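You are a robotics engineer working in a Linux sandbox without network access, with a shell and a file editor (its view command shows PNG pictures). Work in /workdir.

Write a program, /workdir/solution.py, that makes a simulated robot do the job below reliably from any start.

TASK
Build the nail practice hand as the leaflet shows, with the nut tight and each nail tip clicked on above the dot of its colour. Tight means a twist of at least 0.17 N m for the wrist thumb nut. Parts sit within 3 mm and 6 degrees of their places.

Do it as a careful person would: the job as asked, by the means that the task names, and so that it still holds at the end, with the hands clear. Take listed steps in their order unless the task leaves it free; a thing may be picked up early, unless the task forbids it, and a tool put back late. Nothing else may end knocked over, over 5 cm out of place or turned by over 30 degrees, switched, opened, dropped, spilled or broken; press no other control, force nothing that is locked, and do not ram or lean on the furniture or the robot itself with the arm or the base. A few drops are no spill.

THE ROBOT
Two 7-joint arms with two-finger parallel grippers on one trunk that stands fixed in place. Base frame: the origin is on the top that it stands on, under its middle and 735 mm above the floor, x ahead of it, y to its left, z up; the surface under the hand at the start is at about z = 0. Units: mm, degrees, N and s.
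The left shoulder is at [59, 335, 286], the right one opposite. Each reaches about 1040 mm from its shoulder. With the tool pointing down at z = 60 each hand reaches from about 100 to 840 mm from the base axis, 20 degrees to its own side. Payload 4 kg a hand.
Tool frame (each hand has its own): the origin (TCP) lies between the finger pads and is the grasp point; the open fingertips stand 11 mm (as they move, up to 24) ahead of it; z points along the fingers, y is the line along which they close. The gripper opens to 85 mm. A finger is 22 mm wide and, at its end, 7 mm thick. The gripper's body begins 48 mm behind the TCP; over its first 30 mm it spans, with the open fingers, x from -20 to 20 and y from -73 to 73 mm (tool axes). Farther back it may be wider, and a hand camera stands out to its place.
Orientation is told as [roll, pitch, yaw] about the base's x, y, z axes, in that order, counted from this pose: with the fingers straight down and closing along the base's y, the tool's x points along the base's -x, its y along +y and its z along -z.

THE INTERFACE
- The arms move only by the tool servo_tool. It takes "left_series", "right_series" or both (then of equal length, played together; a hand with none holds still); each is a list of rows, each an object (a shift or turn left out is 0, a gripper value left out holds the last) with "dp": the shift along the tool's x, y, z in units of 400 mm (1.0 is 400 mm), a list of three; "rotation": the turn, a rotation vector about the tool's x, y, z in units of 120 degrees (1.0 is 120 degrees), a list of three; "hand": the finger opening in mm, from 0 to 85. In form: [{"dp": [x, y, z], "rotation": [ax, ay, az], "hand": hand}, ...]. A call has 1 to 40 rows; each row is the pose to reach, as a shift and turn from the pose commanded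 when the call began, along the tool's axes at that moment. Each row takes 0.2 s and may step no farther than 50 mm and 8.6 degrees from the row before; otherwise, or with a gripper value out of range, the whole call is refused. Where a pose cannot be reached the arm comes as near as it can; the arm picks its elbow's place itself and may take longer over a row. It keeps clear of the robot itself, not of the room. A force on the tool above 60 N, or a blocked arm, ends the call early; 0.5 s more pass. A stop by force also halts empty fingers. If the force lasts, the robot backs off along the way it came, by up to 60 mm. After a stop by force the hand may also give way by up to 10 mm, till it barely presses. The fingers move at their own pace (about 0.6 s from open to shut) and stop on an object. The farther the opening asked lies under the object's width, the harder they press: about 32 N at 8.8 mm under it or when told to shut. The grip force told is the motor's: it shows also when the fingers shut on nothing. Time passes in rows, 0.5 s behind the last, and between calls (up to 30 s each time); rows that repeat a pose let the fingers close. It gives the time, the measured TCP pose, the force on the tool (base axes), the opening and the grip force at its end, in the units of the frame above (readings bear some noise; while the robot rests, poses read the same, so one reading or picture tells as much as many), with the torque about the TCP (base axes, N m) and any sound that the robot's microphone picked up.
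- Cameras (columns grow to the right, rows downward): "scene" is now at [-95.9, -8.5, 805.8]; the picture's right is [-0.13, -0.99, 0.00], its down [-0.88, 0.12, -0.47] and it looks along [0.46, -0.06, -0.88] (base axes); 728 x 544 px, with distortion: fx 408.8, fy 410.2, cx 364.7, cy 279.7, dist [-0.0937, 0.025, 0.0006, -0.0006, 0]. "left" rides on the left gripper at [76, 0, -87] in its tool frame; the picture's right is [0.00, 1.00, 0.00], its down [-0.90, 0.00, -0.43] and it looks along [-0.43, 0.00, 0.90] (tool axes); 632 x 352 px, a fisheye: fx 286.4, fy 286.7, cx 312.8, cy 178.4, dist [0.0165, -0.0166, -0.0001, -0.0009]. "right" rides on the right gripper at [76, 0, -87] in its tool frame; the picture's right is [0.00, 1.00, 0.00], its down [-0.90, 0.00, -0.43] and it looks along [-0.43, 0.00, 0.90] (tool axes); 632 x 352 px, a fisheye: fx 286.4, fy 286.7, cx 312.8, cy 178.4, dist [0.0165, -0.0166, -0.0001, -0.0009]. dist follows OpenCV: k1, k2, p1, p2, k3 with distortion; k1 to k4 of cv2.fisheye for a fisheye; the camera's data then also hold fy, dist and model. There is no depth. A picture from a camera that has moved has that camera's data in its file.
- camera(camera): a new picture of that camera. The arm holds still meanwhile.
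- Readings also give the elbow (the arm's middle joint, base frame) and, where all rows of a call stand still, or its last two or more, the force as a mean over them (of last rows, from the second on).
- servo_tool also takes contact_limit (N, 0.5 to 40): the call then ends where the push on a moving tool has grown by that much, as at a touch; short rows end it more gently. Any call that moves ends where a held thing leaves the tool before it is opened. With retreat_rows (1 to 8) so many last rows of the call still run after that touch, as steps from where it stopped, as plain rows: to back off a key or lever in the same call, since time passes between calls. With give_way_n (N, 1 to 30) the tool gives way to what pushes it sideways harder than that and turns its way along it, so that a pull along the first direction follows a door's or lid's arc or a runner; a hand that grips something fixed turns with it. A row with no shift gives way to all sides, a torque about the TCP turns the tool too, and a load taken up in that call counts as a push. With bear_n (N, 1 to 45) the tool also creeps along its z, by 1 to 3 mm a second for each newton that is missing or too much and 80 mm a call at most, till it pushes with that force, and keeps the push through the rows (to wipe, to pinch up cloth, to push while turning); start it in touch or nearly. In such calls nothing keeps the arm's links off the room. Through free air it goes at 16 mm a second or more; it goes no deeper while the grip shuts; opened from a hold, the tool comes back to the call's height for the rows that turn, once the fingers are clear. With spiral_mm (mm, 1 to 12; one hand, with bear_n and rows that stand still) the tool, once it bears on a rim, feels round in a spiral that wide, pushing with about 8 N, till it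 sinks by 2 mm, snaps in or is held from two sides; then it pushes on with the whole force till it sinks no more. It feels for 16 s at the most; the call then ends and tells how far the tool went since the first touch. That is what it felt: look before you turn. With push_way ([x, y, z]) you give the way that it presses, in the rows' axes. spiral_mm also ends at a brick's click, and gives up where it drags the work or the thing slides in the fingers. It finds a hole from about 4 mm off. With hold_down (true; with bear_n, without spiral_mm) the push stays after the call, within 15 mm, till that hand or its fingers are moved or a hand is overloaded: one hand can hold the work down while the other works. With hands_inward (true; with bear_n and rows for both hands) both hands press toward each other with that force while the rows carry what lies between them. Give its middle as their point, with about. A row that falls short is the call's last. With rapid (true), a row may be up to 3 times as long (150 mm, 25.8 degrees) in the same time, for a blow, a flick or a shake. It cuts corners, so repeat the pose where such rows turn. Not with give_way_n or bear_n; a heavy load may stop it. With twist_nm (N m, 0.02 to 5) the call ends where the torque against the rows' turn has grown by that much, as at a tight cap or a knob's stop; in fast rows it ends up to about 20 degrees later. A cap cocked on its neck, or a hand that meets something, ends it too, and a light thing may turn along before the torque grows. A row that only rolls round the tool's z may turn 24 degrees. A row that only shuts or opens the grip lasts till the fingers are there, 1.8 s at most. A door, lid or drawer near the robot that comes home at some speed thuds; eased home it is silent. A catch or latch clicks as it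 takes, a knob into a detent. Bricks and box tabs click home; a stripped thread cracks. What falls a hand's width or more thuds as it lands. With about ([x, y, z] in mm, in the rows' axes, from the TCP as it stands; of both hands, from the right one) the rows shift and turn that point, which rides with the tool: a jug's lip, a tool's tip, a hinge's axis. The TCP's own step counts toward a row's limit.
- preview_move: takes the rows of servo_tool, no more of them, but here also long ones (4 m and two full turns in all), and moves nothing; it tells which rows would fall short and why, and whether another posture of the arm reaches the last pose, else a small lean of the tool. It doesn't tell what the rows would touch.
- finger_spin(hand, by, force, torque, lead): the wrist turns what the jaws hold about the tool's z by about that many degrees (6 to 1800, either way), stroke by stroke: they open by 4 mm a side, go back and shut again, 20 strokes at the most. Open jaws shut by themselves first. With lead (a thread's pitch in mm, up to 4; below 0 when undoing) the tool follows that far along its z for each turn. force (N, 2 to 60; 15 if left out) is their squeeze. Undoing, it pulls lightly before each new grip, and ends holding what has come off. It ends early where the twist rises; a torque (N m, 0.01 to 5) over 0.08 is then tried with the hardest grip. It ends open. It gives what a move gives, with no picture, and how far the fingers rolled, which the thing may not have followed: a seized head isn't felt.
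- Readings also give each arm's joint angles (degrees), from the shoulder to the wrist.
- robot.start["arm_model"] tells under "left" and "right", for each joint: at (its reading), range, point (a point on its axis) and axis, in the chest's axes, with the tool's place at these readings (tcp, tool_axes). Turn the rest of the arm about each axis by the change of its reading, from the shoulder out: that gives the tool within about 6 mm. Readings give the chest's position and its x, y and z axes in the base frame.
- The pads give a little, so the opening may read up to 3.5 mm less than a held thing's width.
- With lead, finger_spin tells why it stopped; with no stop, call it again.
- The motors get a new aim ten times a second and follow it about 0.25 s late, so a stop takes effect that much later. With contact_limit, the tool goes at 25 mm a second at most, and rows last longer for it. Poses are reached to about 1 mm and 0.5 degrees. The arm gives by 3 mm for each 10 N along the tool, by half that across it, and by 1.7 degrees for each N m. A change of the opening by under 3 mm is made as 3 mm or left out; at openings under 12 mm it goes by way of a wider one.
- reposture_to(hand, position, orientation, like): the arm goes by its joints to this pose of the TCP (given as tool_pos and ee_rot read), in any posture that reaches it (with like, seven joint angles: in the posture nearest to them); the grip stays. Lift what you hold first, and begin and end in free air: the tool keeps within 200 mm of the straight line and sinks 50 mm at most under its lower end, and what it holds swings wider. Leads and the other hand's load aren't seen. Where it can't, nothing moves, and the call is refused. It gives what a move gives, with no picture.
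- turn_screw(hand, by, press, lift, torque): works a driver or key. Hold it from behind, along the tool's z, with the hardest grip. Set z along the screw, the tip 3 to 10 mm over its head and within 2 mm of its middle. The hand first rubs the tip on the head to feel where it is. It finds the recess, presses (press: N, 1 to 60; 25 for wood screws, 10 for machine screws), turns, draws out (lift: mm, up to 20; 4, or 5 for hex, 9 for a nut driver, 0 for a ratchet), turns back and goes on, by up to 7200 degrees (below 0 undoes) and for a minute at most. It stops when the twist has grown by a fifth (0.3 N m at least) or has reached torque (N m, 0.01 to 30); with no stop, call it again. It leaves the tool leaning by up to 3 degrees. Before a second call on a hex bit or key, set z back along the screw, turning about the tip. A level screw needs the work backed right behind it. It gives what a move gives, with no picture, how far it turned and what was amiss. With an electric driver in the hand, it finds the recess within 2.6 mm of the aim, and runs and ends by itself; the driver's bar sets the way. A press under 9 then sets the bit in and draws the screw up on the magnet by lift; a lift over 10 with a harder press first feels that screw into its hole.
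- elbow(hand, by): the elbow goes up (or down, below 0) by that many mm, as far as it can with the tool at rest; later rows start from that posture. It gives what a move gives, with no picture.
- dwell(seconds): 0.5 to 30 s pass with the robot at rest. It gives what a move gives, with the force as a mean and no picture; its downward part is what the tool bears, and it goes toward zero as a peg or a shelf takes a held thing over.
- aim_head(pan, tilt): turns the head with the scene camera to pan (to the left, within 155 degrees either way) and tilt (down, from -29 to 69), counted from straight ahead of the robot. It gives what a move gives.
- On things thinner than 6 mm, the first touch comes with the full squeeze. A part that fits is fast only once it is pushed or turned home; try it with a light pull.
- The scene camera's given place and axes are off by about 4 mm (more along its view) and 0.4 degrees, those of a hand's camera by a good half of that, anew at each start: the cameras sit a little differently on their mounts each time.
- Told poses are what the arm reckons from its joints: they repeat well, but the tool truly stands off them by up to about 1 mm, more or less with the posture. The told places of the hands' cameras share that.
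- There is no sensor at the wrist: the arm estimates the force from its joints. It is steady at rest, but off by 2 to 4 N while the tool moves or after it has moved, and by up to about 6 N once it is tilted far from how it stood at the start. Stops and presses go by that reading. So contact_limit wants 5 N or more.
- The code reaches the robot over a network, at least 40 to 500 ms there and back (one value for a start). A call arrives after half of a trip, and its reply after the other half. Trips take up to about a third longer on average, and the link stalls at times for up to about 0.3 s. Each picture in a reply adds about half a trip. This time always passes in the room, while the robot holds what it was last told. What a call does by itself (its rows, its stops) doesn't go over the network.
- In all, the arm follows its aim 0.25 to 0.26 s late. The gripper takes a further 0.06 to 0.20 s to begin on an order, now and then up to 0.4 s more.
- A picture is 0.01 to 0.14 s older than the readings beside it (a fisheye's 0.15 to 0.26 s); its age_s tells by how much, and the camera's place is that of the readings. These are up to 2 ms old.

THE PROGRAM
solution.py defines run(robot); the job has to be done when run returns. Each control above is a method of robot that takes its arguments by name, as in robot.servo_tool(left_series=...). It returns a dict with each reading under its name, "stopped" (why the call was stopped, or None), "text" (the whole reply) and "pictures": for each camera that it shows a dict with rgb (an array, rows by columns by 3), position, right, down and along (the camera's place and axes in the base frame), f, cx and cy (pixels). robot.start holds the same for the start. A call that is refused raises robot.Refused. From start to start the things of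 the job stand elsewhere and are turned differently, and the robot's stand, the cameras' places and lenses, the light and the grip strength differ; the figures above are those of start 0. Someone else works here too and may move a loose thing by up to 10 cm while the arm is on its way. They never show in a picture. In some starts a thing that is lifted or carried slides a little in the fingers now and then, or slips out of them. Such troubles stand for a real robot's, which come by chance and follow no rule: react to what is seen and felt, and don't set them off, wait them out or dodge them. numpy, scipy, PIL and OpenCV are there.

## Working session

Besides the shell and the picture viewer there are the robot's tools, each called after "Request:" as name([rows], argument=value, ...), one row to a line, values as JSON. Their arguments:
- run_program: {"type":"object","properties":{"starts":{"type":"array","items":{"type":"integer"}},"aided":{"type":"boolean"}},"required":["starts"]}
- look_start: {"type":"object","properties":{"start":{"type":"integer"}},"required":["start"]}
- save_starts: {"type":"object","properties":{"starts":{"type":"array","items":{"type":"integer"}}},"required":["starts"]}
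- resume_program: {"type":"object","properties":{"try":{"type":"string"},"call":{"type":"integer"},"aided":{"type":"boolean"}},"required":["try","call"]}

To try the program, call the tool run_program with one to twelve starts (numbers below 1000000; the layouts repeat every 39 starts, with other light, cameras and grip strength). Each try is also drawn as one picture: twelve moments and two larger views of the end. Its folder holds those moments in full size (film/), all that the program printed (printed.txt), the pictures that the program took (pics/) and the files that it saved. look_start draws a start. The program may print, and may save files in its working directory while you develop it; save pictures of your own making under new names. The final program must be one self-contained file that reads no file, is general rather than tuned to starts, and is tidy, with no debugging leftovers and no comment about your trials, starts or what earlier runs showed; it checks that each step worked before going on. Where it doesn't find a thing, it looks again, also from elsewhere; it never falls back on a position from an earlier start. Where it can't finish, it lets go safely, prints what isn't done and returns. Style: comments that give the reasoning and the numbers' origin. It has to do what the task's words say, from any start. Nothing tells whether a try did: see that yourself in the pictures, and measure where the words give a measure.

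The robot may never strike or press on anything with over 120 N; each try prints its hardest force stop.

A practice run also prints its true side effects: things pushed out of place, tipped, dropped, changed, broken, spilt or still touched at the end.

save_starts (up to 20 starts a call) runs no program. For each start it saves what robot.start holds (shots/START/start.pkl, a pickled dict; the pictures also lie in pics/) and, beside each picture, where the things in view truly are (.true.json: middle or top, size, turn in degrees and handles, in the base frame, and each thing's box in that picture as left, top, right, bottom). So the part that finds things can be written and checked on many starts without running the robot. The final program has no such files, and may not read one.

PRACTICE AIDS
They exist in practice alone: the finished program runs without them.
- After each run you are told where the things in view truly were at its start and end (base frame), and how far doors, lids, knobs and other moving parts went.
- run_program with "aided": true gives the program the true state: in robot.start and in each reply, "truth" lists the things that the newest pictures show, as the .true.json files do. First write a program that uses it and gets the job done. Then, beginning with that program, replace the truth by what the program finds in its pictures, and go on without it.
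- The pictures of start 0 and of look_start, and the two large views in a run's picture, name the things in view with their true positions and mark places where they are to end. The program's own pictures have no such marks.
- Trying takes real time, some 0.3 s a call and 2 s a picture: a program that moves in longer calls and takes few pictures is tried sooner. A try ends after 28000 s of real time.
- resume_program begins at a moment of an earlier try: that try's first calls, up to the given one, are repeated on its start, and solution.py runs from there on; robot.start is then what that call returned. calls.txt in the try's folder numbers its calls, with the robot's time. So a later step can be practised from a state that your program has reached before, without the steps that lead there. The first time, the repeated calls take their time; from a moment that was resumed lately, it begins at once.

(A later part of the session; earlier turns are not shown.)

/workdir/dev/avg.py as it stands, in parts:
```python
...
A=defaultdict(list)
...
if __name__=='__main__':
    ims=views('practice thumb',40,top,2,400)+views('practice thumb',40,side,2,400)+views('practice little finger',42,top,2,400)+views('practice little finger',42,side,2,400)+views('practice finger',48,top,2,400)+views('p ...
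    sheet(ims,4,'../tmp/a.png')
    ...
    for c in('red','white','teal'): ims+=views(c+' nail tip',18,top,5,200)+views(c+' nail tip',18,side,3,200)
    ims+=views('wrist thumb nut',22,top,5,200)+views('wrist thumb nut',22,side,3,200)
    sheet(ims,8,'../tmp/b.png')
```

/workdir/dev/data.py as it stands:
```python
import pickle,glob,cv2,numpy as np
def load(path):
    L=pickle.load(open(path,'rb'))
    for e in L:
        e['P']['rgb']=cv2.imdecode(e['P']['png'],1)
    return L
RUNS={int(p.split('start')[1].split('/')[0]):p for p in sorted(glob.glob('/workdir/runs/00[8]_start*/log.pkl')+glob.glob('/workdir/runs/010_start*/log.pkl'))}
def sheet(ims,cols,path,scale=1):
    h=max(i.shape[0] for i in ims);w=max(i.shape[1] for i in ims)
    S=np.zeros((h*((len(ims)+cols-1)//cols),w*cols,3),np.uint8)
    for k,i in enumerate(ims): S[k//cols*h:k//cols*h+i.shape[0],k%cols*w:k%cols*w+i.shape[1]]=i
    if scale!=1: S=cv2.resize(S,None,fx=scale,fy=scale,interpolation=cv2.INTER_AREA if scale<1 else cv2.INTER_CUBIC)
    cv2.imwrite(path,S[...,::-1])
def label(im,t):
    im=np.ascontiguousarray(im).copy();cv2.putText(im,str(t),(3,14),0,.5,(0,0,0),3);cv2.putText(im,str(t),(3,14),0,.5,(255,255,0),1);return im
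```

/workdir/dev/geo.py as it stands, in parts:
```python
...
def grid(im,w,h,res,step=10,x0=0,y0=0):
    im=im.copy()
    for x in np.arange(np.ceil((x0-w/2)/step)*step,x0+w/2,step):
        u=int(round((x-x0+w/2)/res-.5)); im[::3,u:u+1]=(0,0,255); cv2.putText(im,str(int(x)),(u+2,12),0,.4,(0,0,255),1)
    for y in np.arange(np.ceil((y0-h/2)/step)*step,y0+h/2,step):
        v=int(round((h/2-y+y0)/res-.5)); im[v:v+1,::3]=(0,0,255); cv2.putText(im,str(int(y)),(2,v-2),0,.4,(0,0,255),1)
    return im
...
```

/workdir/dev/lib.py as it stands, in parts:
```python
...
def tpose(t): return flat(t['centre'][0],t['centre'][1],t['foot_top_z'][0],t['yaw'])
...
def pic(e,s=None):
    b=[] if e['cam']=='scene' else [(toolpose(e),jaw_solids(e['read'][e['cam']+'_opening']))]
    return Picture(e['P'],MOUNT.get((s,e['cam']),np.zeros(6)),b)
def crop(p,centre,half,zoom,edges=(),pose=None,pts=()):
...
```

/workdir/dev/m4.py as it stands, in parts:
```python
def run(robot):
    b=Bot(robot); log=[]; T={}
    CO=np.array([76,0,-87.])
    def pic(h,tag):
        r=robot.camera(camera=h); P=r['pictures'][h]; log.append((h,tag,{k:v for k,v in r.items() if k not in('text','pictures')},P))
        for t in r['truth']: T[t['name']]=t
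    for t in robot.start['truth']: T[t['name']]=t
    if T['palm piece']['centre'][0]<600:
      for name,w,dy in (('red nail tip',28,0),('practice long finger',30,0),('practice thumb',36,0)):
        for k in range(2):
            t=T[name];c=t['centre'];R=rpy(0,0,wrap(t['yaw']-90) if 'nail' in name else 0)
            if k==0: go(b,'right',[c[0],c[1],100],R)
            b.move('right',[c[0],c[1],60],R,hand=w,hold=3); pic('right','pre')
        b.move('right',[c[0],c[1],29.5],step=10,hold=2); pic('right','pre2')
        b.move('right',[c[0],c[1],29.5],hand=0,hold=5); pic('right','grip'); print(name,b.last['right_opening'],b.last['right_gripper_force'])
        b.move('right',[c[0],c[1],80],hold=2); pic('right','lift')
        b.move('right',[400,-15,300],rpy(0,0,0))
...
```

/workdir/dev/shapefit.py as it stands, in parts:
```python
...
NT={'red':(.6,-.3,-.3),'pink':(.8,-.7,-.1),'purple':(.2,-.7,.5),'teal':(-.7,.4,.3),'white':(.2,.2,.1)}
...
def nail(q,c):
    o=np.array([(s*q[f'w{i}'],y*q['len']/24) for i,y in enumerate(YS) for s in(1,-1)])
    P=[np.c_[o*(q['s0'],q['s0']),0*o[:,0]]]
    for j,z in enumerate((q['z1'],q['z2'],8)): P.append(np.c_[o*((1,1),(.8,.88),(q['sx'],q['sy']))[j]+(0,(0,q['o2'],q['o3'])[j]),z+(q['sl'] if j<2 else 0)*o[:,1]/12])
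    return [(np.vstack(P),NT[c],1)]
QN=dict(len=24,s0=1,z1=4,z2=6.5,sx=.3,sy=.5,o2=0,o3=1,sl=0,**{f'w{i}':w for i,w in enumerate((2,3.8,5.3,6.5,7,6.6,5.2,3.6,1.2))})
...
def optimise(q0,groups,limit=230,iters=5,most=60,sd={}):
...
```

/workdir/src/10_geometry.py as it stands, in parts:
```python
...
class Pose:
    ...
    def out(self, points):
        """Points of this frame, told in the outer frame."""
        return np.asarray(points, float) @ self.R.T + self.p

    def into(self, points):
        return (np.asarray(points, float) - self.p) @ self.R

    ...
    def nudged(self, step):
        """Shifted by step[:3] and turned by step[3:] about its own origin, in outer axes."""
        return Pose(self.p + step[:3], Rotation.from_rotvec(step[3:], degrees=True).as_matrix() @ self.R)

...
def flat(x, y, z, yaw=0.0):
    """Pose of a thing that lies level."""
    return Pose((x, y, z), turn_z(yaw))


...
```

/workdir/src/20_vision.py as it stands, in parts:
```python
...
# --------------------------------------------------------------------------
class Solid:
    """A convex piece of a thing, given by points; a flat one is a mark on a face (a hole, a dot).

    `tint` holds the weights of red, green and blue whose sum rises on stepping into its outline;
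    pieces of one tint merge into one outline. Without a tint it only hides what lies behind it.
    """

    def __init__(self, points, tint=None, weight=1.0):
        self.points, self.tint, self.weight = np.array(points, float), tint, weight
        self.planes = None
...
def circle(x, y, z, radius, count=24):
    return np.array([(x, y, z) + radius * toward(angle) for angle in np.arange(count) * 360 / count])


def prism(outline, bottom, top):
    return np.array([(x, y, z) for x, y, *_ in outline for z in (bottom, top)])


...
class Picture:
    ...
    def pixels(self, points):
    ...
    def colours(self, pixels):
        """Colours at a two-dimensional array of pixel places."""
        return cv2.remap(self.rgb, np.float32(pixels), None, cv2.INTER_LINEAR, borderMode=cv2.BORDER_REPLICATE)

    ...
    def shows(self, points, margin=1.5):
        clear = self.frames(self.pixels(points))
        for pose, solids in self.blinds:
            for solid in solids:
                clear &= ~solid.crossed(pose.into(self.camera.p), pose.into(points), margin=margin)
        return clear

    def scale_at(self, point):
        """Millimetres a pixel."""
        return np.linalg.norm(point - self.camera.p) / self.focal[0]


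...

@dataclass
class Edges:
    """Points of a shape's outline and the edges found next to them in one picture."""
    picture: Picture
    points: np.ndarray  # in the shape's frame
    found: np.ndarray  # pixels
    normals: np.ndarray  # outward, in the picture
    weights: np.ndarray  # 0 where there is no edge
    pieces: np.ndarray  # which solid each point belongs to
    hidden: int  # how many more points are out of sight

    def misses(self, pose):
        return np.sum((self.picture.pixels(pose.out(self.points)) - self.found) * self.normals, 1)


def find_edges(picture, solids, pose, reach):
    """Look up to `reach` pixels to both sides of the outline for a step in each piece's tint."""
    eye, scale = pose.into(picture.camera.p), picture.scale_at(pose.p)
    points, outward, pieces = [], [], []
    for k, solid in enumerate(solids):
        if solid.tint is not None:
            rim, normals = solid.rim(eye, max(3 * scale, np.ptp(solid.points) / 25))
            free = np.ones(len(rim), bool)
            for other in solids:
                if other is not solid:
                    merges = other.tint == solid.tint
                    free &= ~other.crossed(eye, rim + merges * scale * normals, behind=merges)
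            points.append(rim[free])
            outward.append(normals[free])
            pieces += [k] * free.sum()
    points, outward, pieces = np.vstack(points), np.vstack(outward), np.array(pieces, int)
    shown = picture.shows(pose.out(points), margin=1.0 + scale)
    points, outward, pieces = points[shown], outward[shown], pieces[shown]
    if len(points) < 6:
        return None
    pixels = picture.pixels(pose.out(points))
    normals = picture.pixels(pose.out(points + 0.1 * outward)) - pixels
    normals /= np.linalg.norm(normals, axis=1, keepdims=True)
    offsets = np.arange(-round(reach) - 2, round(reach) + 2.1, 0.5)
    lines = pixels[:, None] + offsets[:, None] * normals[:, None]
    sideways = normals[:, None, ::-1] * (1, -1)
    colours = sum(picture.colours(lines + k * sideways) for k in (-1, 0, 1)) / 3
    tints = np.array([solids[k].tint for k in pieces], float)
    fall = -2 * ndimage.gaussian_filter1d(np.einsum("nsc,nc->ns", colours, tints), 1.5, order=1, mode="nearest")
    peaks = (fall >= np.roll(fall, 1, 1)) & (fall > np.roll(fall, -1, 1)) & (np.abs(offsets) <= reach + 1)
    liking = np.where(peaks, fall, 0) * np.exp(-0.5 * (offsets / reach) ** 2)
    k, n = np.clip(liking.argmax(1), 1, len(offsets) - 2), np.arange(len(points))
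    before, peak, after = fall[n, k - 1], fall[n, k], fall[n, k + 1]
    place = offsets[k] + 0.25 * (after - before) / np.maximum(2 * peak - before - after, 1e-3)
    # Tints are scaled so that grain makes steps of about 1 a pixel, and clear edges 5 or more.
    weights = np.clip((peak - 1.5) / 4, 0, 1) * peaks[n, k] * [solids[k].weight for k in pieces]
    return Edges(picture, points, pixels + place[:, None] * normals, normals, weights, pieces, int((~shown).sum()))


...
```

View /workdir/tmp/a.png

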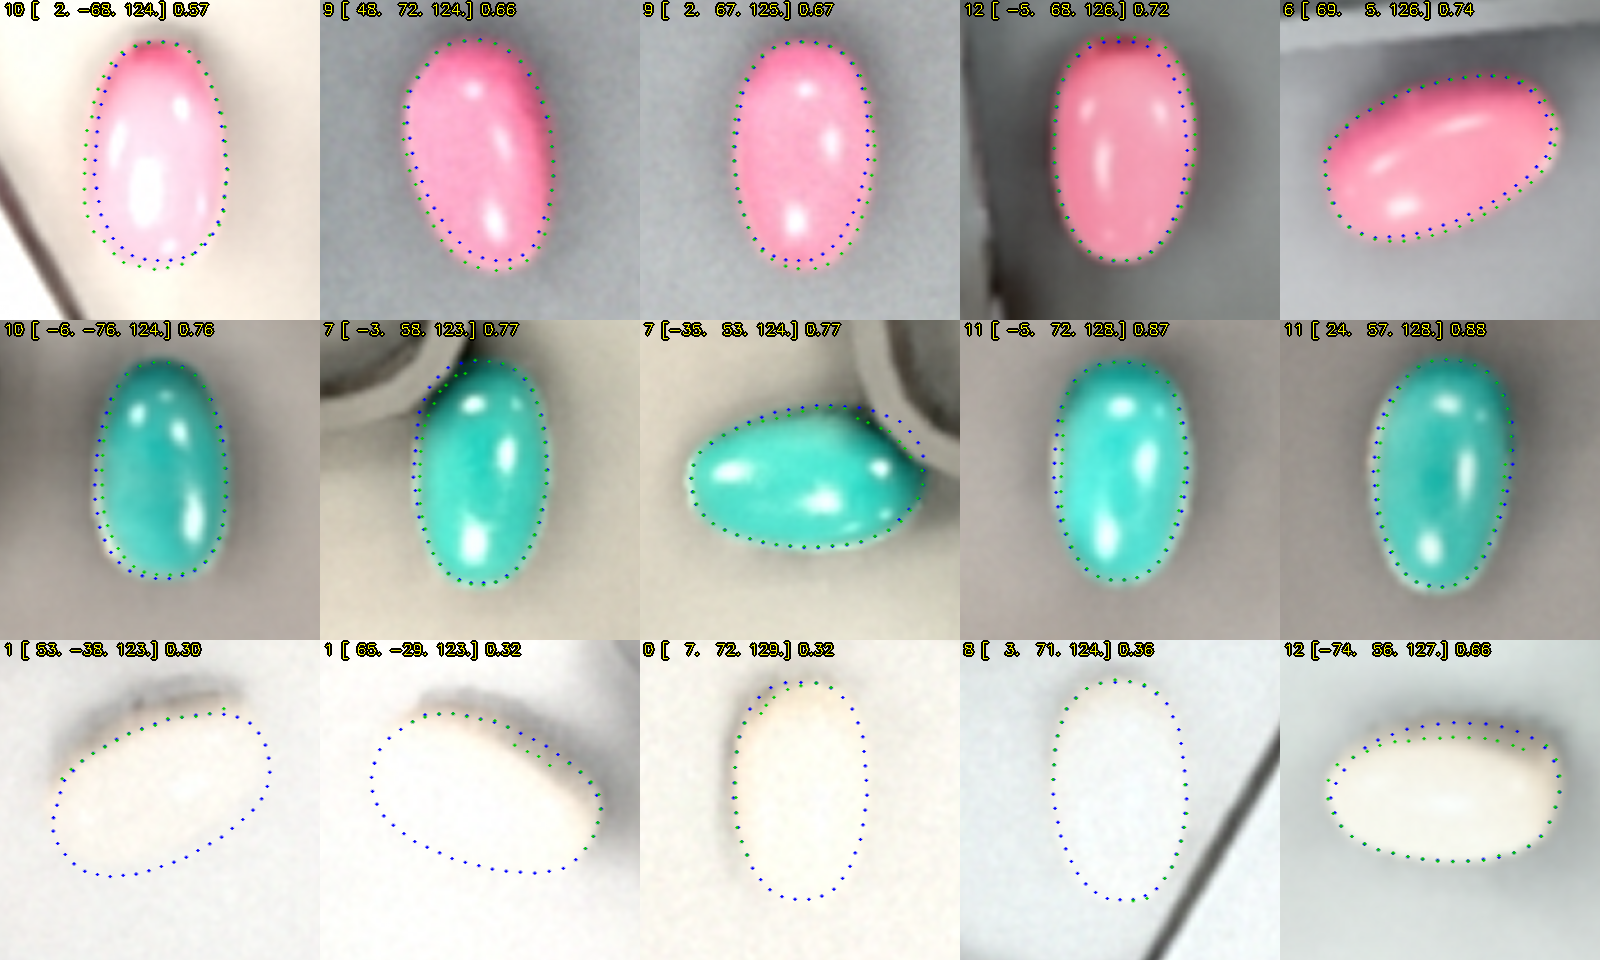

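```bash
cd /workdir && python3 - <<'E'
s=open('src/20_vision.py').read()
s=s.replace('''class Solid:
    """A convex''','''OWN = (0, 0, 0)  # as a tint: whatever tells the piece's own colour from its surroundings


class Solid:
    """A convex''')
s=s.replace('''    tints = np.array([solids[k].tint for k in pieces], float)
''','''    tints = np.array([solids[k].tint for k in pieces], float)
    for k in set(pieces):
        if solids[k].tint == OWN:
            its = pieces == k
            inner = picture.pixels(pose.out((points[its] + solids[k].points.mean(0)) / 2))
            contrast = np.median(picture.colours(inner[None])[0], 0) - colours[its, -3:].mean(1)
            contrast -= 0.75 * contrast.mean(1, keepdims=True)  # shade changes brightness more than hue
            tints[its] = contrast / (np.linalg.norm(contrast, axis=1, keepdims=True) + 0.5)
''')
a=s.index('@dataclass\nclass Fit:')
s=s[:a]+'''@dataclass
class Fit:
    pose: Pose
    match: float = 0.0  # share of the visible outline that lies on an edge, 0 to 1
    seen: float = 0.0  # share of the outline that is visible
    scatter: float = 1.0  # of the edges about the outline, in pixels
    edges: list = field(default_factory=list)


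def fit(pictures, solids, guess, spread, reach=4.0, axes=np.eye(3)):
    """Shift and turn a shape until its outline lies on the edges of the pictures.

    `spread` tells how far it may be from the guess (3 shifts and 3 turns, along `axes`);
    `reach` (mm) how far from the outline edges are looked for at first.
    """
    # Bright colours bleed outward by up to a pixel, so each tint's outline may also swell as a whole.
    tints = sorted({solid.tint for solid in solids if solid.tint is not None})
    spread = np.r_[np.maximum(spread, 1e-3), [0.25] * len(tints)]

    def moved(step):
        return guess.nudged(np.r_[axes @ step[:3], axes @ step[3:6]])

    step = np.zeros(len(spread))
    for share in (1.0, 1.0, 0.6, 0.3, 0.0, 0.0):
        reaches = [max(share * reach / picture.scale_at(guess.p), 2.0) for picture in pictures]
        sets = [find_edges(picture, solids, moved(step), r) for picture, r in zip(pictures, reaches)]
        sets = [edges for edges in sets if edges]
        if not sets:
            return Fit(guess)
        weights = np.concatenate([edges.weights for edges in sets])
        pieces = [solids[k] for edges in sets for k in edges.pieces]
        swells = np.array([6 + tints.index(piece.tint) for piece in pieces])

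        def misses(step):
            pose = moved(step)
            return np.concatenate([edges.misses(pose) for edges in sets]) + step[swells]

        miss = misses(step)
        slopes = np.stack([misses(step + 0.05 * e) - miss for e in np.eye(len(step))], 1) / 0.05
        for _ in range(3):  # Gauss-Newton; an edge far from the others' consensus counts less and less
            trust = weights / (1 + (miss / (0.5 * max(reaches))) ** 2) ** 2
            step = step - np.linalg.solve((slopes.T * trust) @ slopes + np.diag(spread ** -2.0),
                                          (slopes.T * trust) @ miss + step / spread ** 2)
            miss = misses(step)
    return Fit(moved(step), match=weights @ np.exp(-0.5 * miss ** 2) / sum(piece.weight for piece in pieces),
               seen=len(pieces) / (len(pieces) + sum(edges.hidden for edges in sets)),
               scatter=np.sqrt((weights @ np.minimum(miss ** 2, 0.5) + 0.5) / (weights.sum() + 1)), edges=sets)
'''
open('src/20_vision.py','w').write(s)
E
cd dev; cat > sf3.py <<'E'
from shapefit import *
import shapefit
QN.update({'len': 24.1, 's0': 0.99, 'z1': 4.97, 'z2': 6.75, 'o2': 0.27, 'w0': 1.47, 'w1': 3.35, 'w2': 5.17, 'w3': 6.53, 'w4': 7.01, 'w5': 6.46, 'w6': 5.22, 'w7': 3.79, 'w8': 1.63})
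for c in NT: NT[c]=OWN
q,V=optimise(QN,[(c+' nail tip',(lambda q,c=c:nail(q,c))) for c in('red','pink','purple','teal')],180,iters=4)
ims=[]
for c in NT:
    S=[Solid(*r) for r in nail(q,c)];out=[];o2=[]
    for s,tag,v,p,T in A[c+' nail tip']:
        if np.linalg.norm(v)>215 or v[2]<.8*np.linalg.norm(v): continue
        F=[fit([p],S,T*flat(0,0,0,flip),[2,2,1,.1,.1,5],reach=3) for flip in (0,180)];f=F[0]
        if f.seen<.9: continue
        out.append((F[1].scatter/f.scatter,s,round(np.linalg.norm(v)),round(np.degrees(np.arccos(v[2]/np.linalg.norm(v)))),f.scatter,f.match))
        o2.append((out[-1][0],label(crop(p,f.pose.p+[0,0,4],17,260,f.edges,f.pose),f'{s} {v.round()} {f.match:.2f}')))
    out.sort();print(c,len(out),'ratio median',np.median([o[0] for o in out]).round(2),[tuple(round(float(x),2) for x in o) for o in out[:5]])
    o2.sort(key=lambda o:o[0])
    if c in('pink','teal','white'): ims+=[o[1] for o in o2[:6]]
sheet(ims,6,'../tmp/a.png')
L=load(RUNS[7]);sheet([L[0]['P']['rgb']]+[e['P']['rgb'] for e in L if 'teal' in e['tag']],2,'../tmp/b.png')
E
python3 sf3.py && echo ok
```

```text
0 93 141 median miss 0.317 match 0.92
1 93 141 median miss 0.315 match 0.92
2 93 141 median miss 0.328 match 0.92
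3 93 141 median miss 0.328 match 0.93
{'len': 24.38, 's0': 0.98, 'z1': 4.78, 'z2': 6.58, 'sx': 0.3, 'sy': 0.5, 'o2': 0.21, 'o3': 1.0, 'sl': -0.07, 'w0': 1.29, 'w1': 3.42, 'w2': 5.23, 'w3': 6.63, 'w4': 7.11, 'w5': 6.55, 'w6': 5.28, 'w7': 3.85, 'w8': 1.64}
sd>.15 {'o2': 0.17, 'o3': 2.0, 'w0': 0.31}
red 21 ratio median 2.5 [(1.43, 9.0, 194.0, 36.0, 0.33, 0.96), (1.5, 9.0, 149.0, 33.0, 0.34, 0.95), (1.8, 9.0, 197.0, 37.0, 0.27, 0.97), (1.97, 2.0, 140.0, 28.0, 0.29, 0.96), (2.03, 4.0, 153.0, 35.0, 0.25, 0.98)]
pink 23 ratio median 1.8 [(1.15, 9.0, 151.0, 35.0, 0.45, 0.84), (1.19, 10.0, 141.0, 29.0, 0.51, 0.71), (1.2, 4.0, 129.0, 14.0, 0.46, 0.79), (1.36, 9.0, 189.0, 34.0, 0.33, 0.95), (1.38, 6.0, 197.0, 36.0, 0.38, 0.89)]
purple 24 ratio median 1.58 [(0.88, 3.0, 186.0, 31.0, 0.52, 0.79), (1.02, 7.0, 178.0, 29.0, 0.4, 0.91), (1.24, 3.0, 189.0, 32.0, 0.36, 0.95), (1.26, 11.0, 145.0, 28.0, 0.42, 0.91), (1.27, 13.0, 142.0, 26.0, 0.42, 0.85)]
teal 22 ratio median 1.49 [(1.09, 8.0, 141.0, 28.0, 0.41, 0.92), (1.12, 7.0, 136.0, 25.0, 0.46, 0.78), (1.16, 7.0, 139.0, 27.0, 0.48, 0.68), (1.22, 1.0, 134.0, 23.0, 0.42, 0.9), (1.29, 5.0, 186.0, 32.0, 0.34, 0.95)]
white 23 ratio median 1.6 [(0.86, 1.0, 143.0, 30.0, 0.5, 0.37), (1.0, 12.0, 157.0, 36.0, 0.49, 0.7), (1.08, 1.0, 139.0, 28.0, 0.43, 0.39), (1.23, 9.0, 139.0, 27.0, 0.4, 0.92), (1.26, 0.0, 148.0, 29.0, 0.43, 0.67)]
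ok
```

View /workdir/tmp/a.png

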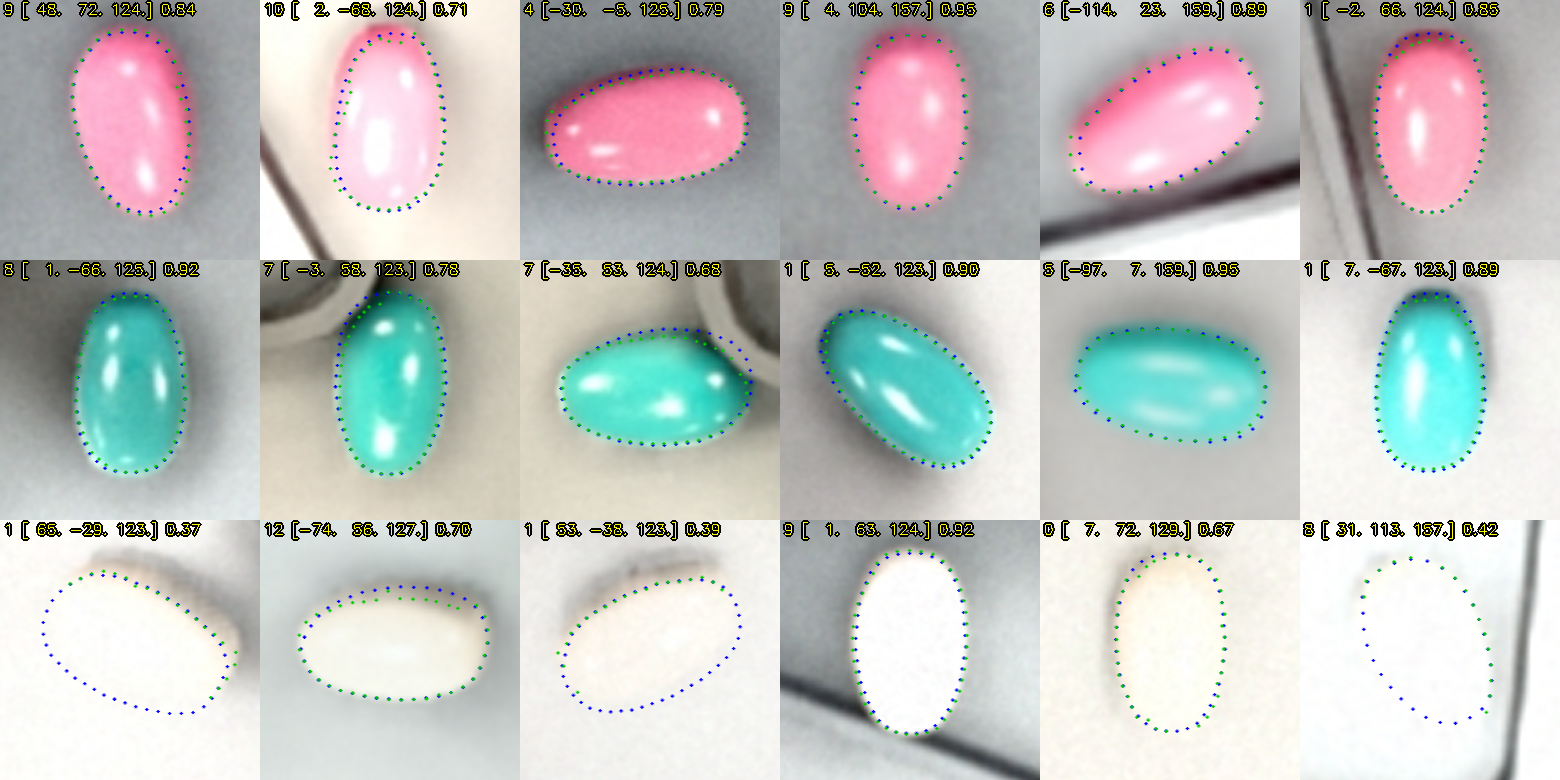

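View /workdir/tmp/b.png

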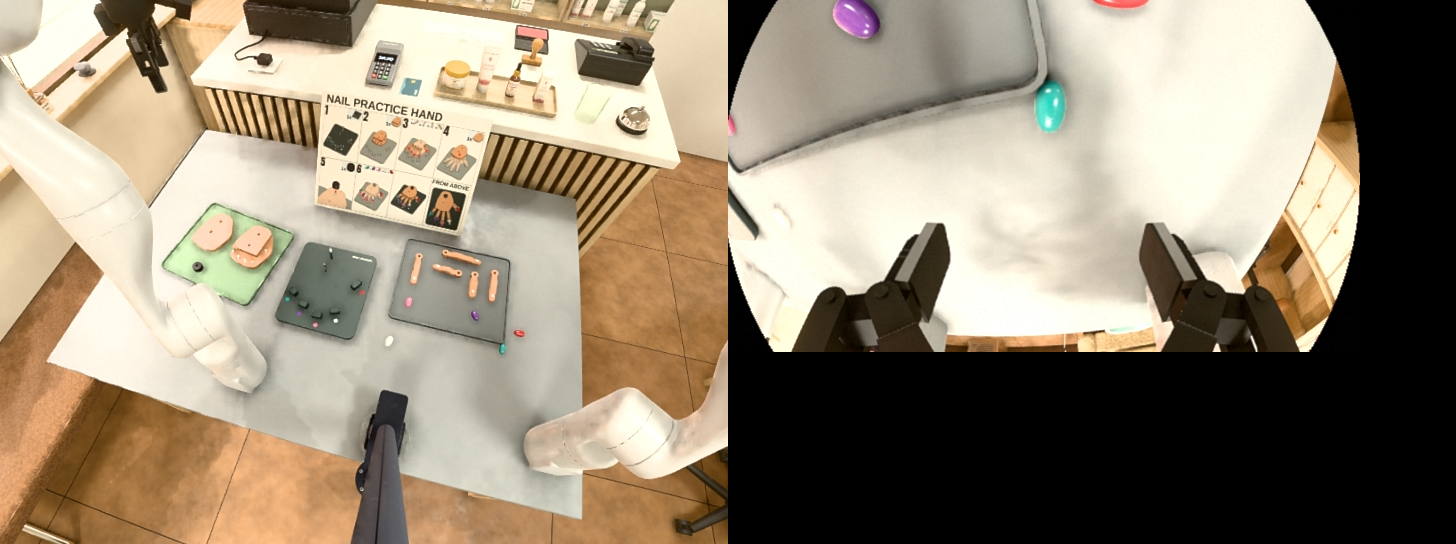

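```bash
cd /workdir/dev && for k in 0.85 0.92 0.97; do sed -i -E "s/contrast -= 0\.[0-9]+ \*/contrast -= $k */" ../src/20_vision.py; echo $k; python3 sf3.py | grep ratio | cut -c1-150; done
python3 - <<'E'
from avg import *
# colours of things and their surroundings
for n in ['red nail tip','pink nail tip','purple nail tip','teal nail tip','white nail tip','wrist thumb nut','practice finger','hand back piece']:
    out={}
    for s,tag,v,p,T in A[n]:
        if not p.shows(T.out(circle(0,0,8,10,8))).all(): continue
        c=np.median(p.colours(p.pixels(T.out(circle(0,0,8,4.5 if 'nut' not in n else 8)))[None])[0],0);b=np.median(p.colours(p.pixels(T.out(circle(0,0,0,26 if 'back' not in n else 70)))[None])[0],0)
        out[s]=f'{c.astype(int)}/{b.astype(int)}'.replace('  ',' ').replace('[ ','[')
    print(n,' '.join(list(out.values())[:14]))
E
```

```text
0.85
red 21 ratio median 2.55 [(1.48, 9.0, 194.0, 36.0, 0.32, 0.96), (1.59, 9.0, 149.0, 33.0, 0.32, 0.96), (1.8, 9.0, 197.0, 37.0, 0.27, 0.97), (1.88, 2.0,
pink 23 ratio median 1.84 [(1.08, 10.0, 141.0, 29.0, 0.51, 0.7), (1.12, 9.0, 151.0, 35.0, 0.42, 0.88), (1.3, 4.0, 129.0, 14.0, 0.45, 0.8), (1.39, 6.0,
purple 24 ratio median 1.71 [(1.11, 3.0, 186.0, 31.0, 0.39, 0.92), (1.18, 7.0, 178.0, 29.0, 0.34, 0.94), (1.36, 5.0, 187.0, 32.0, 0.37, 0.92), (1.37, 
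teal 22 ratio median 1.52 [(1.12, 7.0, 136.0, 25.0, 0.45, 0.79), (1.15, 7.0, 139.0, 27.0, 0.47, 0.72), (1.29, 2.0, 194.0, 37.0, 0.3, 0.96), (1.34, 5.0
white 23 ratio median 1.52 [(0.92, 1.0, 143.0, 30.0, 0.47, 0.37), (1.0, 12.0, 157.0, 36.0, 0.49, 0.7), (1.06, 1.0, 139.0, 28.0, 0.42, 0.38), (1.12, 0.
0.92
red 21 ratio median 2.64 [(1.49, 9.0, 194.0, 36.0, 0.31, 0.96), (1.61, 9.0, 149.0, 33.0, 0.32, 0.96), (1.77, 2.0, 140.0, 28.0, 0.32, 0.95), (1.78, 9.0
pink 23 ratio median 1.82 [(1.2, 10.0, 141.0, 29.0, 0.44, 0.75), (1.28, 4.0, 129.0, 14.0, 0.44, 0.88), (1.32, 9.0, 151.0, 35.0, 0.37, 0.92), (1.46, 6.
purple 24 ratio median 1.91 [(1.37, 7.0, 178.0, 29.0, 0.3, 0.96), (1.38, 5.0, 187.0, 32.0, 0.36, 0.93), (1.56, 8.0, 154.0, 36.0, 0.33, 0.95), (1.63, 3
teal 22 ratio median 1.72 [(1.1, 7.0, 136.0, 25.0, 0.45, 0.8), (1.22, 7.0, 139.0, 27.0, 0.45, 0.77), (1.33, 2.0, 194.0, 37.0, 0.3, 0.96), (1.36, 5.0, 
white 23 ratio median 1.52 [(1.0, 12.0, 157.0, 36.0, 0.48, 0.7), (1.03, 1.0, 139.0, 28.0, 0.4, 0.36), (1.03, 1.0, 143.0, 30.0, 0.46, 0.37), (1.12, 0.0
0.97
red 21 ratio median 2.56 [(1.56, 9.0, 194.0, 36.0, 0.31, 0.96), (1.65, 9.0, 149.0, 33.0, 0.32, 0.96), (1.7, 2.0, 140.0, 28.0, 0.33, 0.94), (1.78, 9.0,
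pink 23 ratio median 1.83 [(1.37, 9.0, 151.0, 35.0, 0.36, 0.93), (1.39, 4.0, 129.0, 14.0, 0.41, 0.93), (1.41, 6.0, 197.0, 36.0, 0.35, 0.95), (1.42, 10
purple 24 ratio median 2.19 [(1.42, 5.0, 187.0, 32.0, 0.36, 0.94), (1.47, 7.0, 178.0, 29.0, 0.28, 0.97), (1.51, 8.0, 154.0, 36.0, 0.34, 0.94), (1.59, 
teal 22 ratio median 1.79 [(1.13, 7.0, 136.0, 25.0, 0.43, 0.83), (1.27, 7.0, 139.0, 27.0, 0.43, 0.78), (1.34, 2.0, 194.0, 37.0, 0.31, 0.96), (1.35, 11
white 23 ratio median 1.41 [(0.94, 1.0, 143.0, 30.0, 0.45, 0.32), (1.02, 12.0, 157.0, 36.0, 0.46, 0.76), (1.12, 1.0, 139.0, 28.0, 0.54, 0.3), (1.15, 0
red nail tip [226 84 83]/[165 165 159] [234 121 116]/[167 168 167] [254 186 173]/[204 197 185] [251 110 106]/[164 155 149] [222 96 96]/[204 211 210] [240 127 126]/[204 199 197] [222 137 131]/[216 210 201] [206 51 46]/[123 123 121] [223 118 120]/[164 171 174] [237 163 162]/[222 213 205] [254 111 110]/[252 252 250] [253 81 77]/[207 200 183] [228 87 87]/[168 172 170] [254 117 116]/[190 196 197]
pink nail tip [232 169 181]/[182 183 177] [240 185 195]/[191 192 191] [254 226 240]/[249 242 230] [254 182 194]/[248 237 228] [244 156 178]/[133 136 134] [245 167 185]/[145 140 138] [194 132 143]/[132 129 125] [246 159 177]/[145 144 142] [223 131 158]/[139 144 146] [211 141 154]/[147 144 139] [254 182 201]/[151 155 157] [251 166 176]/[182 179 167] [253 217 234]/[254 253 253] [254 178 203]/[179 184 186]
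purple nail tip [204 136 244]/[247 244 235] [136 73 160]/[190 188 186] [236 151 253]/[254 254 251] [207 124 235]/[182 167 161] [114 67 142]/[128 136 135] [159 91 186]/[179 174 171] [159 102 180]/[189 182 172] [111 64 130]/[80 80 76] [134 80 175]/[123 128 131] [170 102 202]/[191 189 182] [196 122 249]/[206 212 215] [166 98 185]/[158 154 142] [222 163 253]/[252 254 252] [200 131 250]/[190 196 196]
teal nail tip [135 245 234]/[240 239 230] [124 252 248]/[240 242 236] [152 239 219]/[216 206 191] [93 237 224]/[175 168 162] [75 212 206]/[153 161 160] [114 249 243]/[254 247 241] [75 186 179]/[133 134 128] [48 193 186]/[185 184 179] [60 176 175]/[159 164 165] [115 241 233]/[209 206 202] [121 243 239]/[228 230 230] [94 222 201]/[210 205 187] [84 197 187]/[195 199 199] [212 246 244]/[254 254 254]
white nail tip [254 254 243]/[249 247 239] [254 254 251]/[252 249 246] [254 254 252]/[194 188 177] [255 254 249]/[192 202 191] [247 249 243]/[226 235 233] [254 249 241]/[190 188 185] [207 199 190]/[181 178 169] [196 182 161]/[97 99 97] [230 229 221]/[141 147 150] [246 236 224]/[202 197 193] [254 254 242]/[153 152 153] [254 254 242]/[249 241 223] [236 236 234]/[254 254 254] [254 254 254]/[147 153 155]
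wrist thumb nut [106 100 91]/[206 234 183] [93 85 83]/[202 229 187] [82 75 71]/[195 188 184] [87 78 73]/[186 209 167] [60 58 55]/[161 193 156] [85 84 80]/[192 194 189] [70 68 69]/[149 157 145] [88 88 85]/[190 194 191] [67 69 69]/[140 172 143] [112 106 101]/[249 245 239] [91 90 90]/[168 203 165] [114 108 98]/[212 241 192] [105 98 94]/[225 218 213] [128 133 137]/[213 254 226]
practice finger [226 190 168]/[163 157 148] [241 202 181]/[193 190 183] [255 225 189]/[221 189 180] [254 201 168]/[204 196 190] [234 190 163]/[158 162 159] [234 191 171]/[186 177 173] [198 143 112]/[167 161 152] [237 191 165]/[149 147 144] [224 168 129]/[115 116 113] [243 205 186]/[197 188 180] [242 180 138]/[141 139 132] [250 193 160]/[167 158 143] [255 248 234]/[245 247 240] [254 217 180]/[133 138 138]
hand back piece [239 198 179]/[199 216 179] [255 218 189]/[193 217 176] [249 199 179]/[215 219 176] [247 199 173]/[163 188 156] [232 185 157]/[149 174 142] [217 177 158]/[164 186 159] [254 231 192]/[183 218 175] [235 188 162]/[179 200 179] [252 211 191]/[219 231 194] [254 207 179]/[180 201 167] [244 209 191]/[214 236 189] [243 204 184]/[204 225 184] [254 237 218]/[217 253 228]
```

```bash
cd /workdir/dev && sed -i -E "s/contrast -= 0\.[0-9]+ \*/contrast -= 0.94 */" ../src/20_vision.py && cat > restv.py <<'E'
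from lib import *
DOTS=np.array([(85.73,6.82),(46.68,-81.42),(4.56,-104.68),(-42.06,-87.1),(-82.96,-59.58)])
RS=[Solid(circle(*d,14,5),OWN) for d in DOTS]
RV=[]
for s,path in RUNS.items():
    for e in load(path):
        if e['cam']=='scene' or not any(t['name']=='practice hand rest' for t in e['truth']): continue
        p=pic(e,s);T=tpose(e['world']['practice hand rest'])
        if p.shows(T.out(np.c_[DOTS,[14]*5])).sum()<5 or np.linalg.norm(p.camera.p-T.p)>300: continue
        f=fit([p],RS,T,[2,2,1,.1,.1,1],reach=3)
        if f.match>.9: RV.append((s,p,f.pose))
def rect(p,T,c,z,w,h,res):
    xs=c[0]+(np.arange(int(w/res))+.5)*res-w/2;ys=c[1]+h/2-(np.arange(int(h/res))+.5)*res
    X=np.stack([*np.meshgrid(xs,ys),np.full((len(ys),len(xs)),z)],-1);return cv2.remap(p.rgb,np.float32(p.pixels(T.out(X))),None,cv2.INTER_CUBIC)
if __name__=='__main__':
    from geo import grid
    print(len(RV));ims=[]
    def avg(c,z,w,h,res,sel=lambda p,T:True):
        R=[rect(p,T,c,z,w,h,res) for s,p,T in RV if sel(p,T) and p.shows(T.out([[*c,z]]),8).all()]
        R=[r/np.median(r)*90 for r in R];return np.median(R,0)
    for z in(14,24,30):
        a=avg((0,-40),z,220,160,.28);ims.append(label(grid((a*1.3).clip(0,255).astype(np.uint8),220,160,.28,20,0,-40),z))
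    a=np.hstack([label(grid((avg((-19,60),z,40,160,.28)*1.2).clip(0,255).astype(np.uint8),40,160,.28,10,-19,60),z) for z in(14,46,50,54,62)]);ims.append(a)
    sheet(ims,2,'../tmp/a.png')
    ims=[]
    for s,p,T in RV[::7][:6]: ims+=[label(crop(p,T.out([0,-80,20]),35,400),T.into(p.camera.p).round()),crop(p,T.out([-19,60,40]),45,400)]
    sheet([(255*(i/255)**.8).astype(np.uint8) for i in ims],4,'../tmp/b.png')
E
python3 restv.py && echo ok
```

```text
58
ok
```

View /workdir/tmp/a.png

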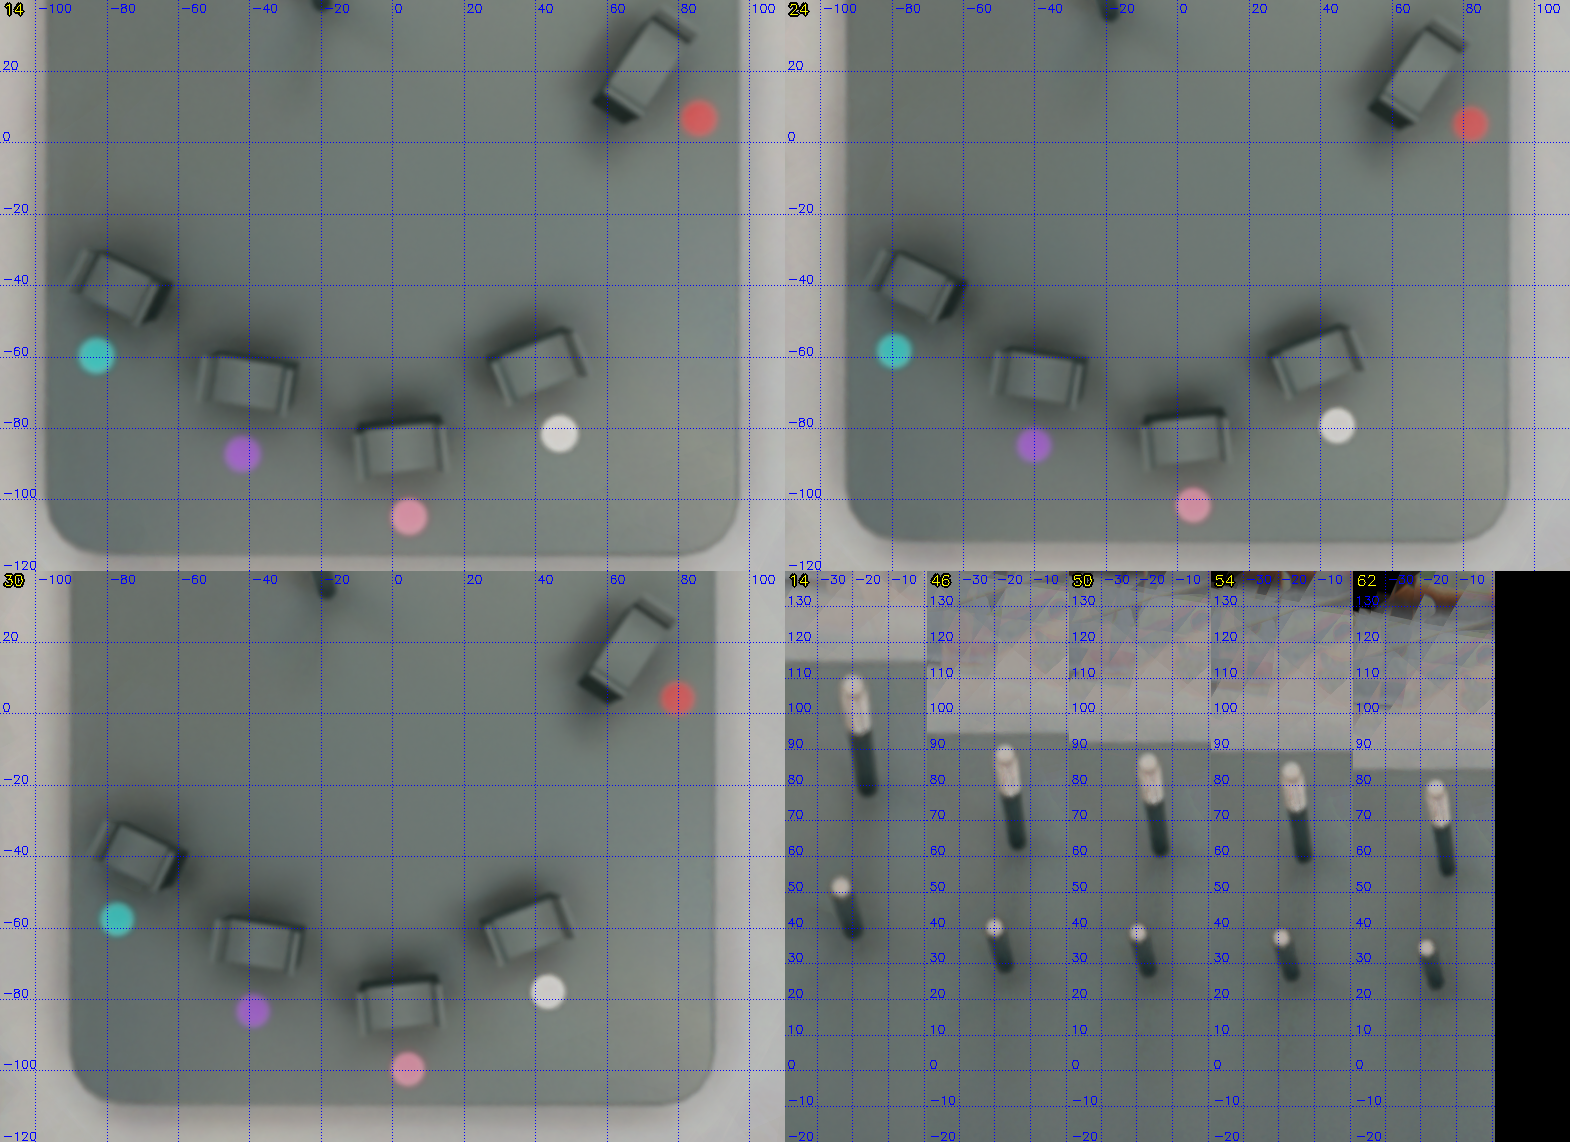

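View /workdir/tmp/b.png

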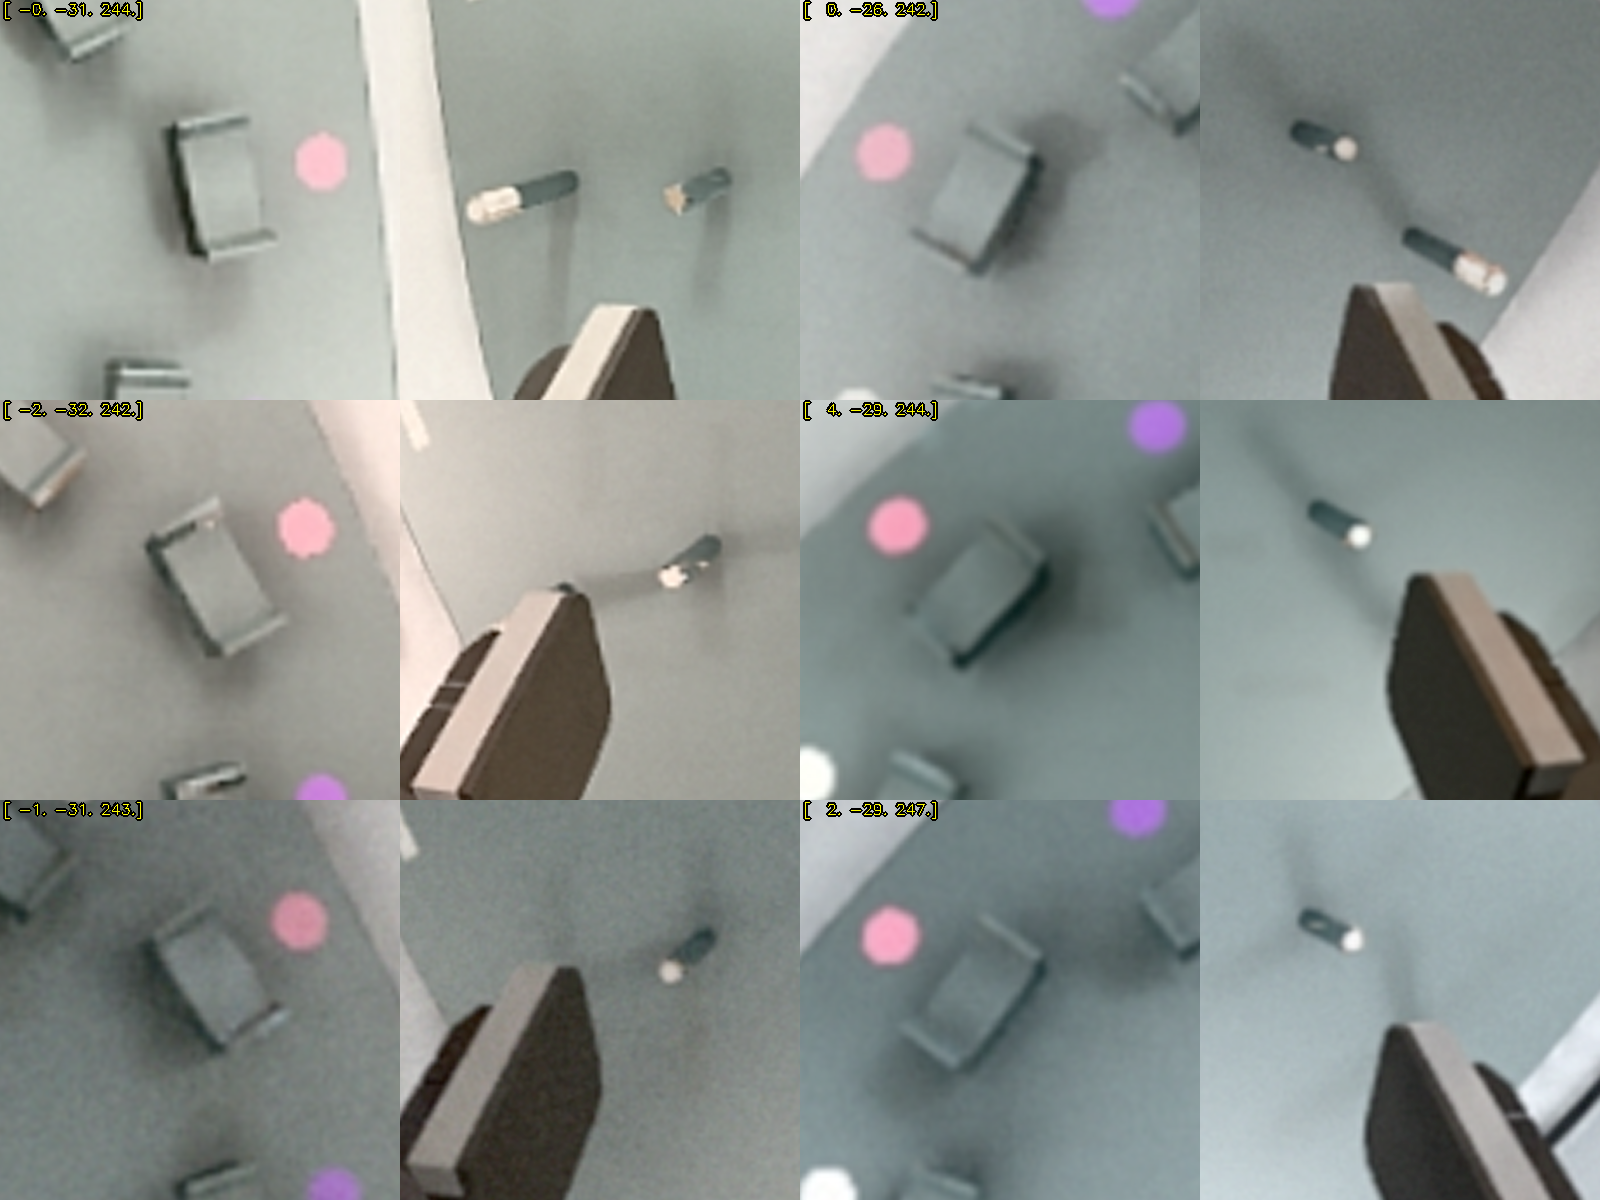

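```bash
cd /workdir/dev && cat > sf4.py <<'E'
from shapefit import *
from restv import RV,DOTS
A['rest']=[(s,'',T.into(p.camera.p),p,T) for s,p,T in RV]
def rest(q):
    return [(circle(*d,14,5),OWN,2) for d in DOTS]+[(prism(circle(q['gx'],q['gy'],0,q['r']),14,q['gz']-3),(-.4,-.3,-.3),1),(prism(circle(q['sx'],q['sy'],0,q['r']),14,q['mz']),(-.4,-.3,-.3),1),
      (circle(q['gx'],q['gy'],q['gz'],q['tr']),(.3,.2,.1),1),(np.vstack([prism(circle(q['sx'],q['sy'],0,q['r']),q['mz'],59),circle(q['sx'],q['sy'],q['sz'],q['tr'])]),(.3,.2,.1),1)]
q,V=optimise(dict(gx=-20.2,gy=39,sx=-16.2,sy=79,r=2.7,gz=48,mz=47,sz=62,tr=2.2),[('rest',rest)],300,sd={'sz':.01})
sheet([crop(v[1],v[3].pose.out([-18,60,40]),40,400,v[3].edges,v[3].pose) for v in V[::14][:4]],4,'../tmp/a.png')
peg=np.array([(39.24,.05),(27.19,-45.18),(5.95,-49.25),(-16.2,-46.14),(-38.34,-39.08)])
off=(np.array([q['gx'],q['gy']])+[q['sx'],q['sy']])/2-np.array([-8.12+2.07,-6.83+20.12]);print(off)
for d,p,L in zip(DOTS,peg+off,(71,89,103,89,75)): v=d-p;print(p,np.linalg.norm(v)-L,np.degrees(np.arctan2(v[0],-v[1])))
E
python3 sf4.py
```

```text
0 53 58 median miss 0.25 match 0.93
1 53 58 median miss 0.229 match 0.94
2 53 58 median miss 0.22 match 0.94
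3 53 58 median miss 0.22 match 0.94
4 53 58 median miss 0.216 match 0.94
{'gx': -20.01, 'gy': 39.77, 'sx': -15.87, 'sy': 79.58, 'r': 2.86, 'gz': 46.94, 'mz': 46.5, 'sz': 62.0, 'tr': 2.06}
sd>.15 {'gz': 0.29, 'mz': 0.3}
[-11.89  46.38]
[27.35 46.43] -0.45223399507652573 55.84087870119949
[15.3  1.2] -0.6205734208608504 20.795016599422773
[-5.94 -2.87] -0.6482182599771704 5.886473525192914
[-28.09   0.24] -0.5472677708596905 -9.08919117283354
[-50.23   7.3 ] -0.5374914516692684 -26.077777770522545
```

```bash
cd /workdir/dev && cat > leaf.py <<'E'
from lib import *
# rectify the leaflet's face from the scene pictures
R=[]
for s,path in RUNS.items():
    e=load(path)[0];T=tpose(e['world']['practice hand leaflet']);p=pic(e)
    xs=np.arange(-250,250,1.5);zs=np.arange(300,-30,-1.25);X,Z=np.meshgrid(xs,zs)
    im=p.colours(p.pixels(T.out(np.stack([X,-96+Z*170/265,Z],-1))));R.append(im)
sheet([r.astype(np.uint8) for r in R[:7]]+[np.median(R,0).astype(np.uint8)],4,'../tmp/a.png')
pickle.dump(R,open('../tmp/leaf.pkl','wb'))
print(e['world']['practice hand leaflet'],e['world']['finger parts tray'])
E
python3 leaf.py
```

```text
{'name': 'practice hand leaflet', 'centre': [661.0, 175.0, 133.0], 'size': [420.0, 193.0, 265.0], 'yaw': -87.0, 'tilt': 0, 'foot_top_z': [0.0, 265.0]} {'name': 'finger parts tray', 'centre': [385.0, -85.0, 5.0], 'size': [280.0, 240.0, 9.0], 'yaw': -90.0, 'tilt': 0, 'foot_top_z': [0.0, 9.0]}
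```

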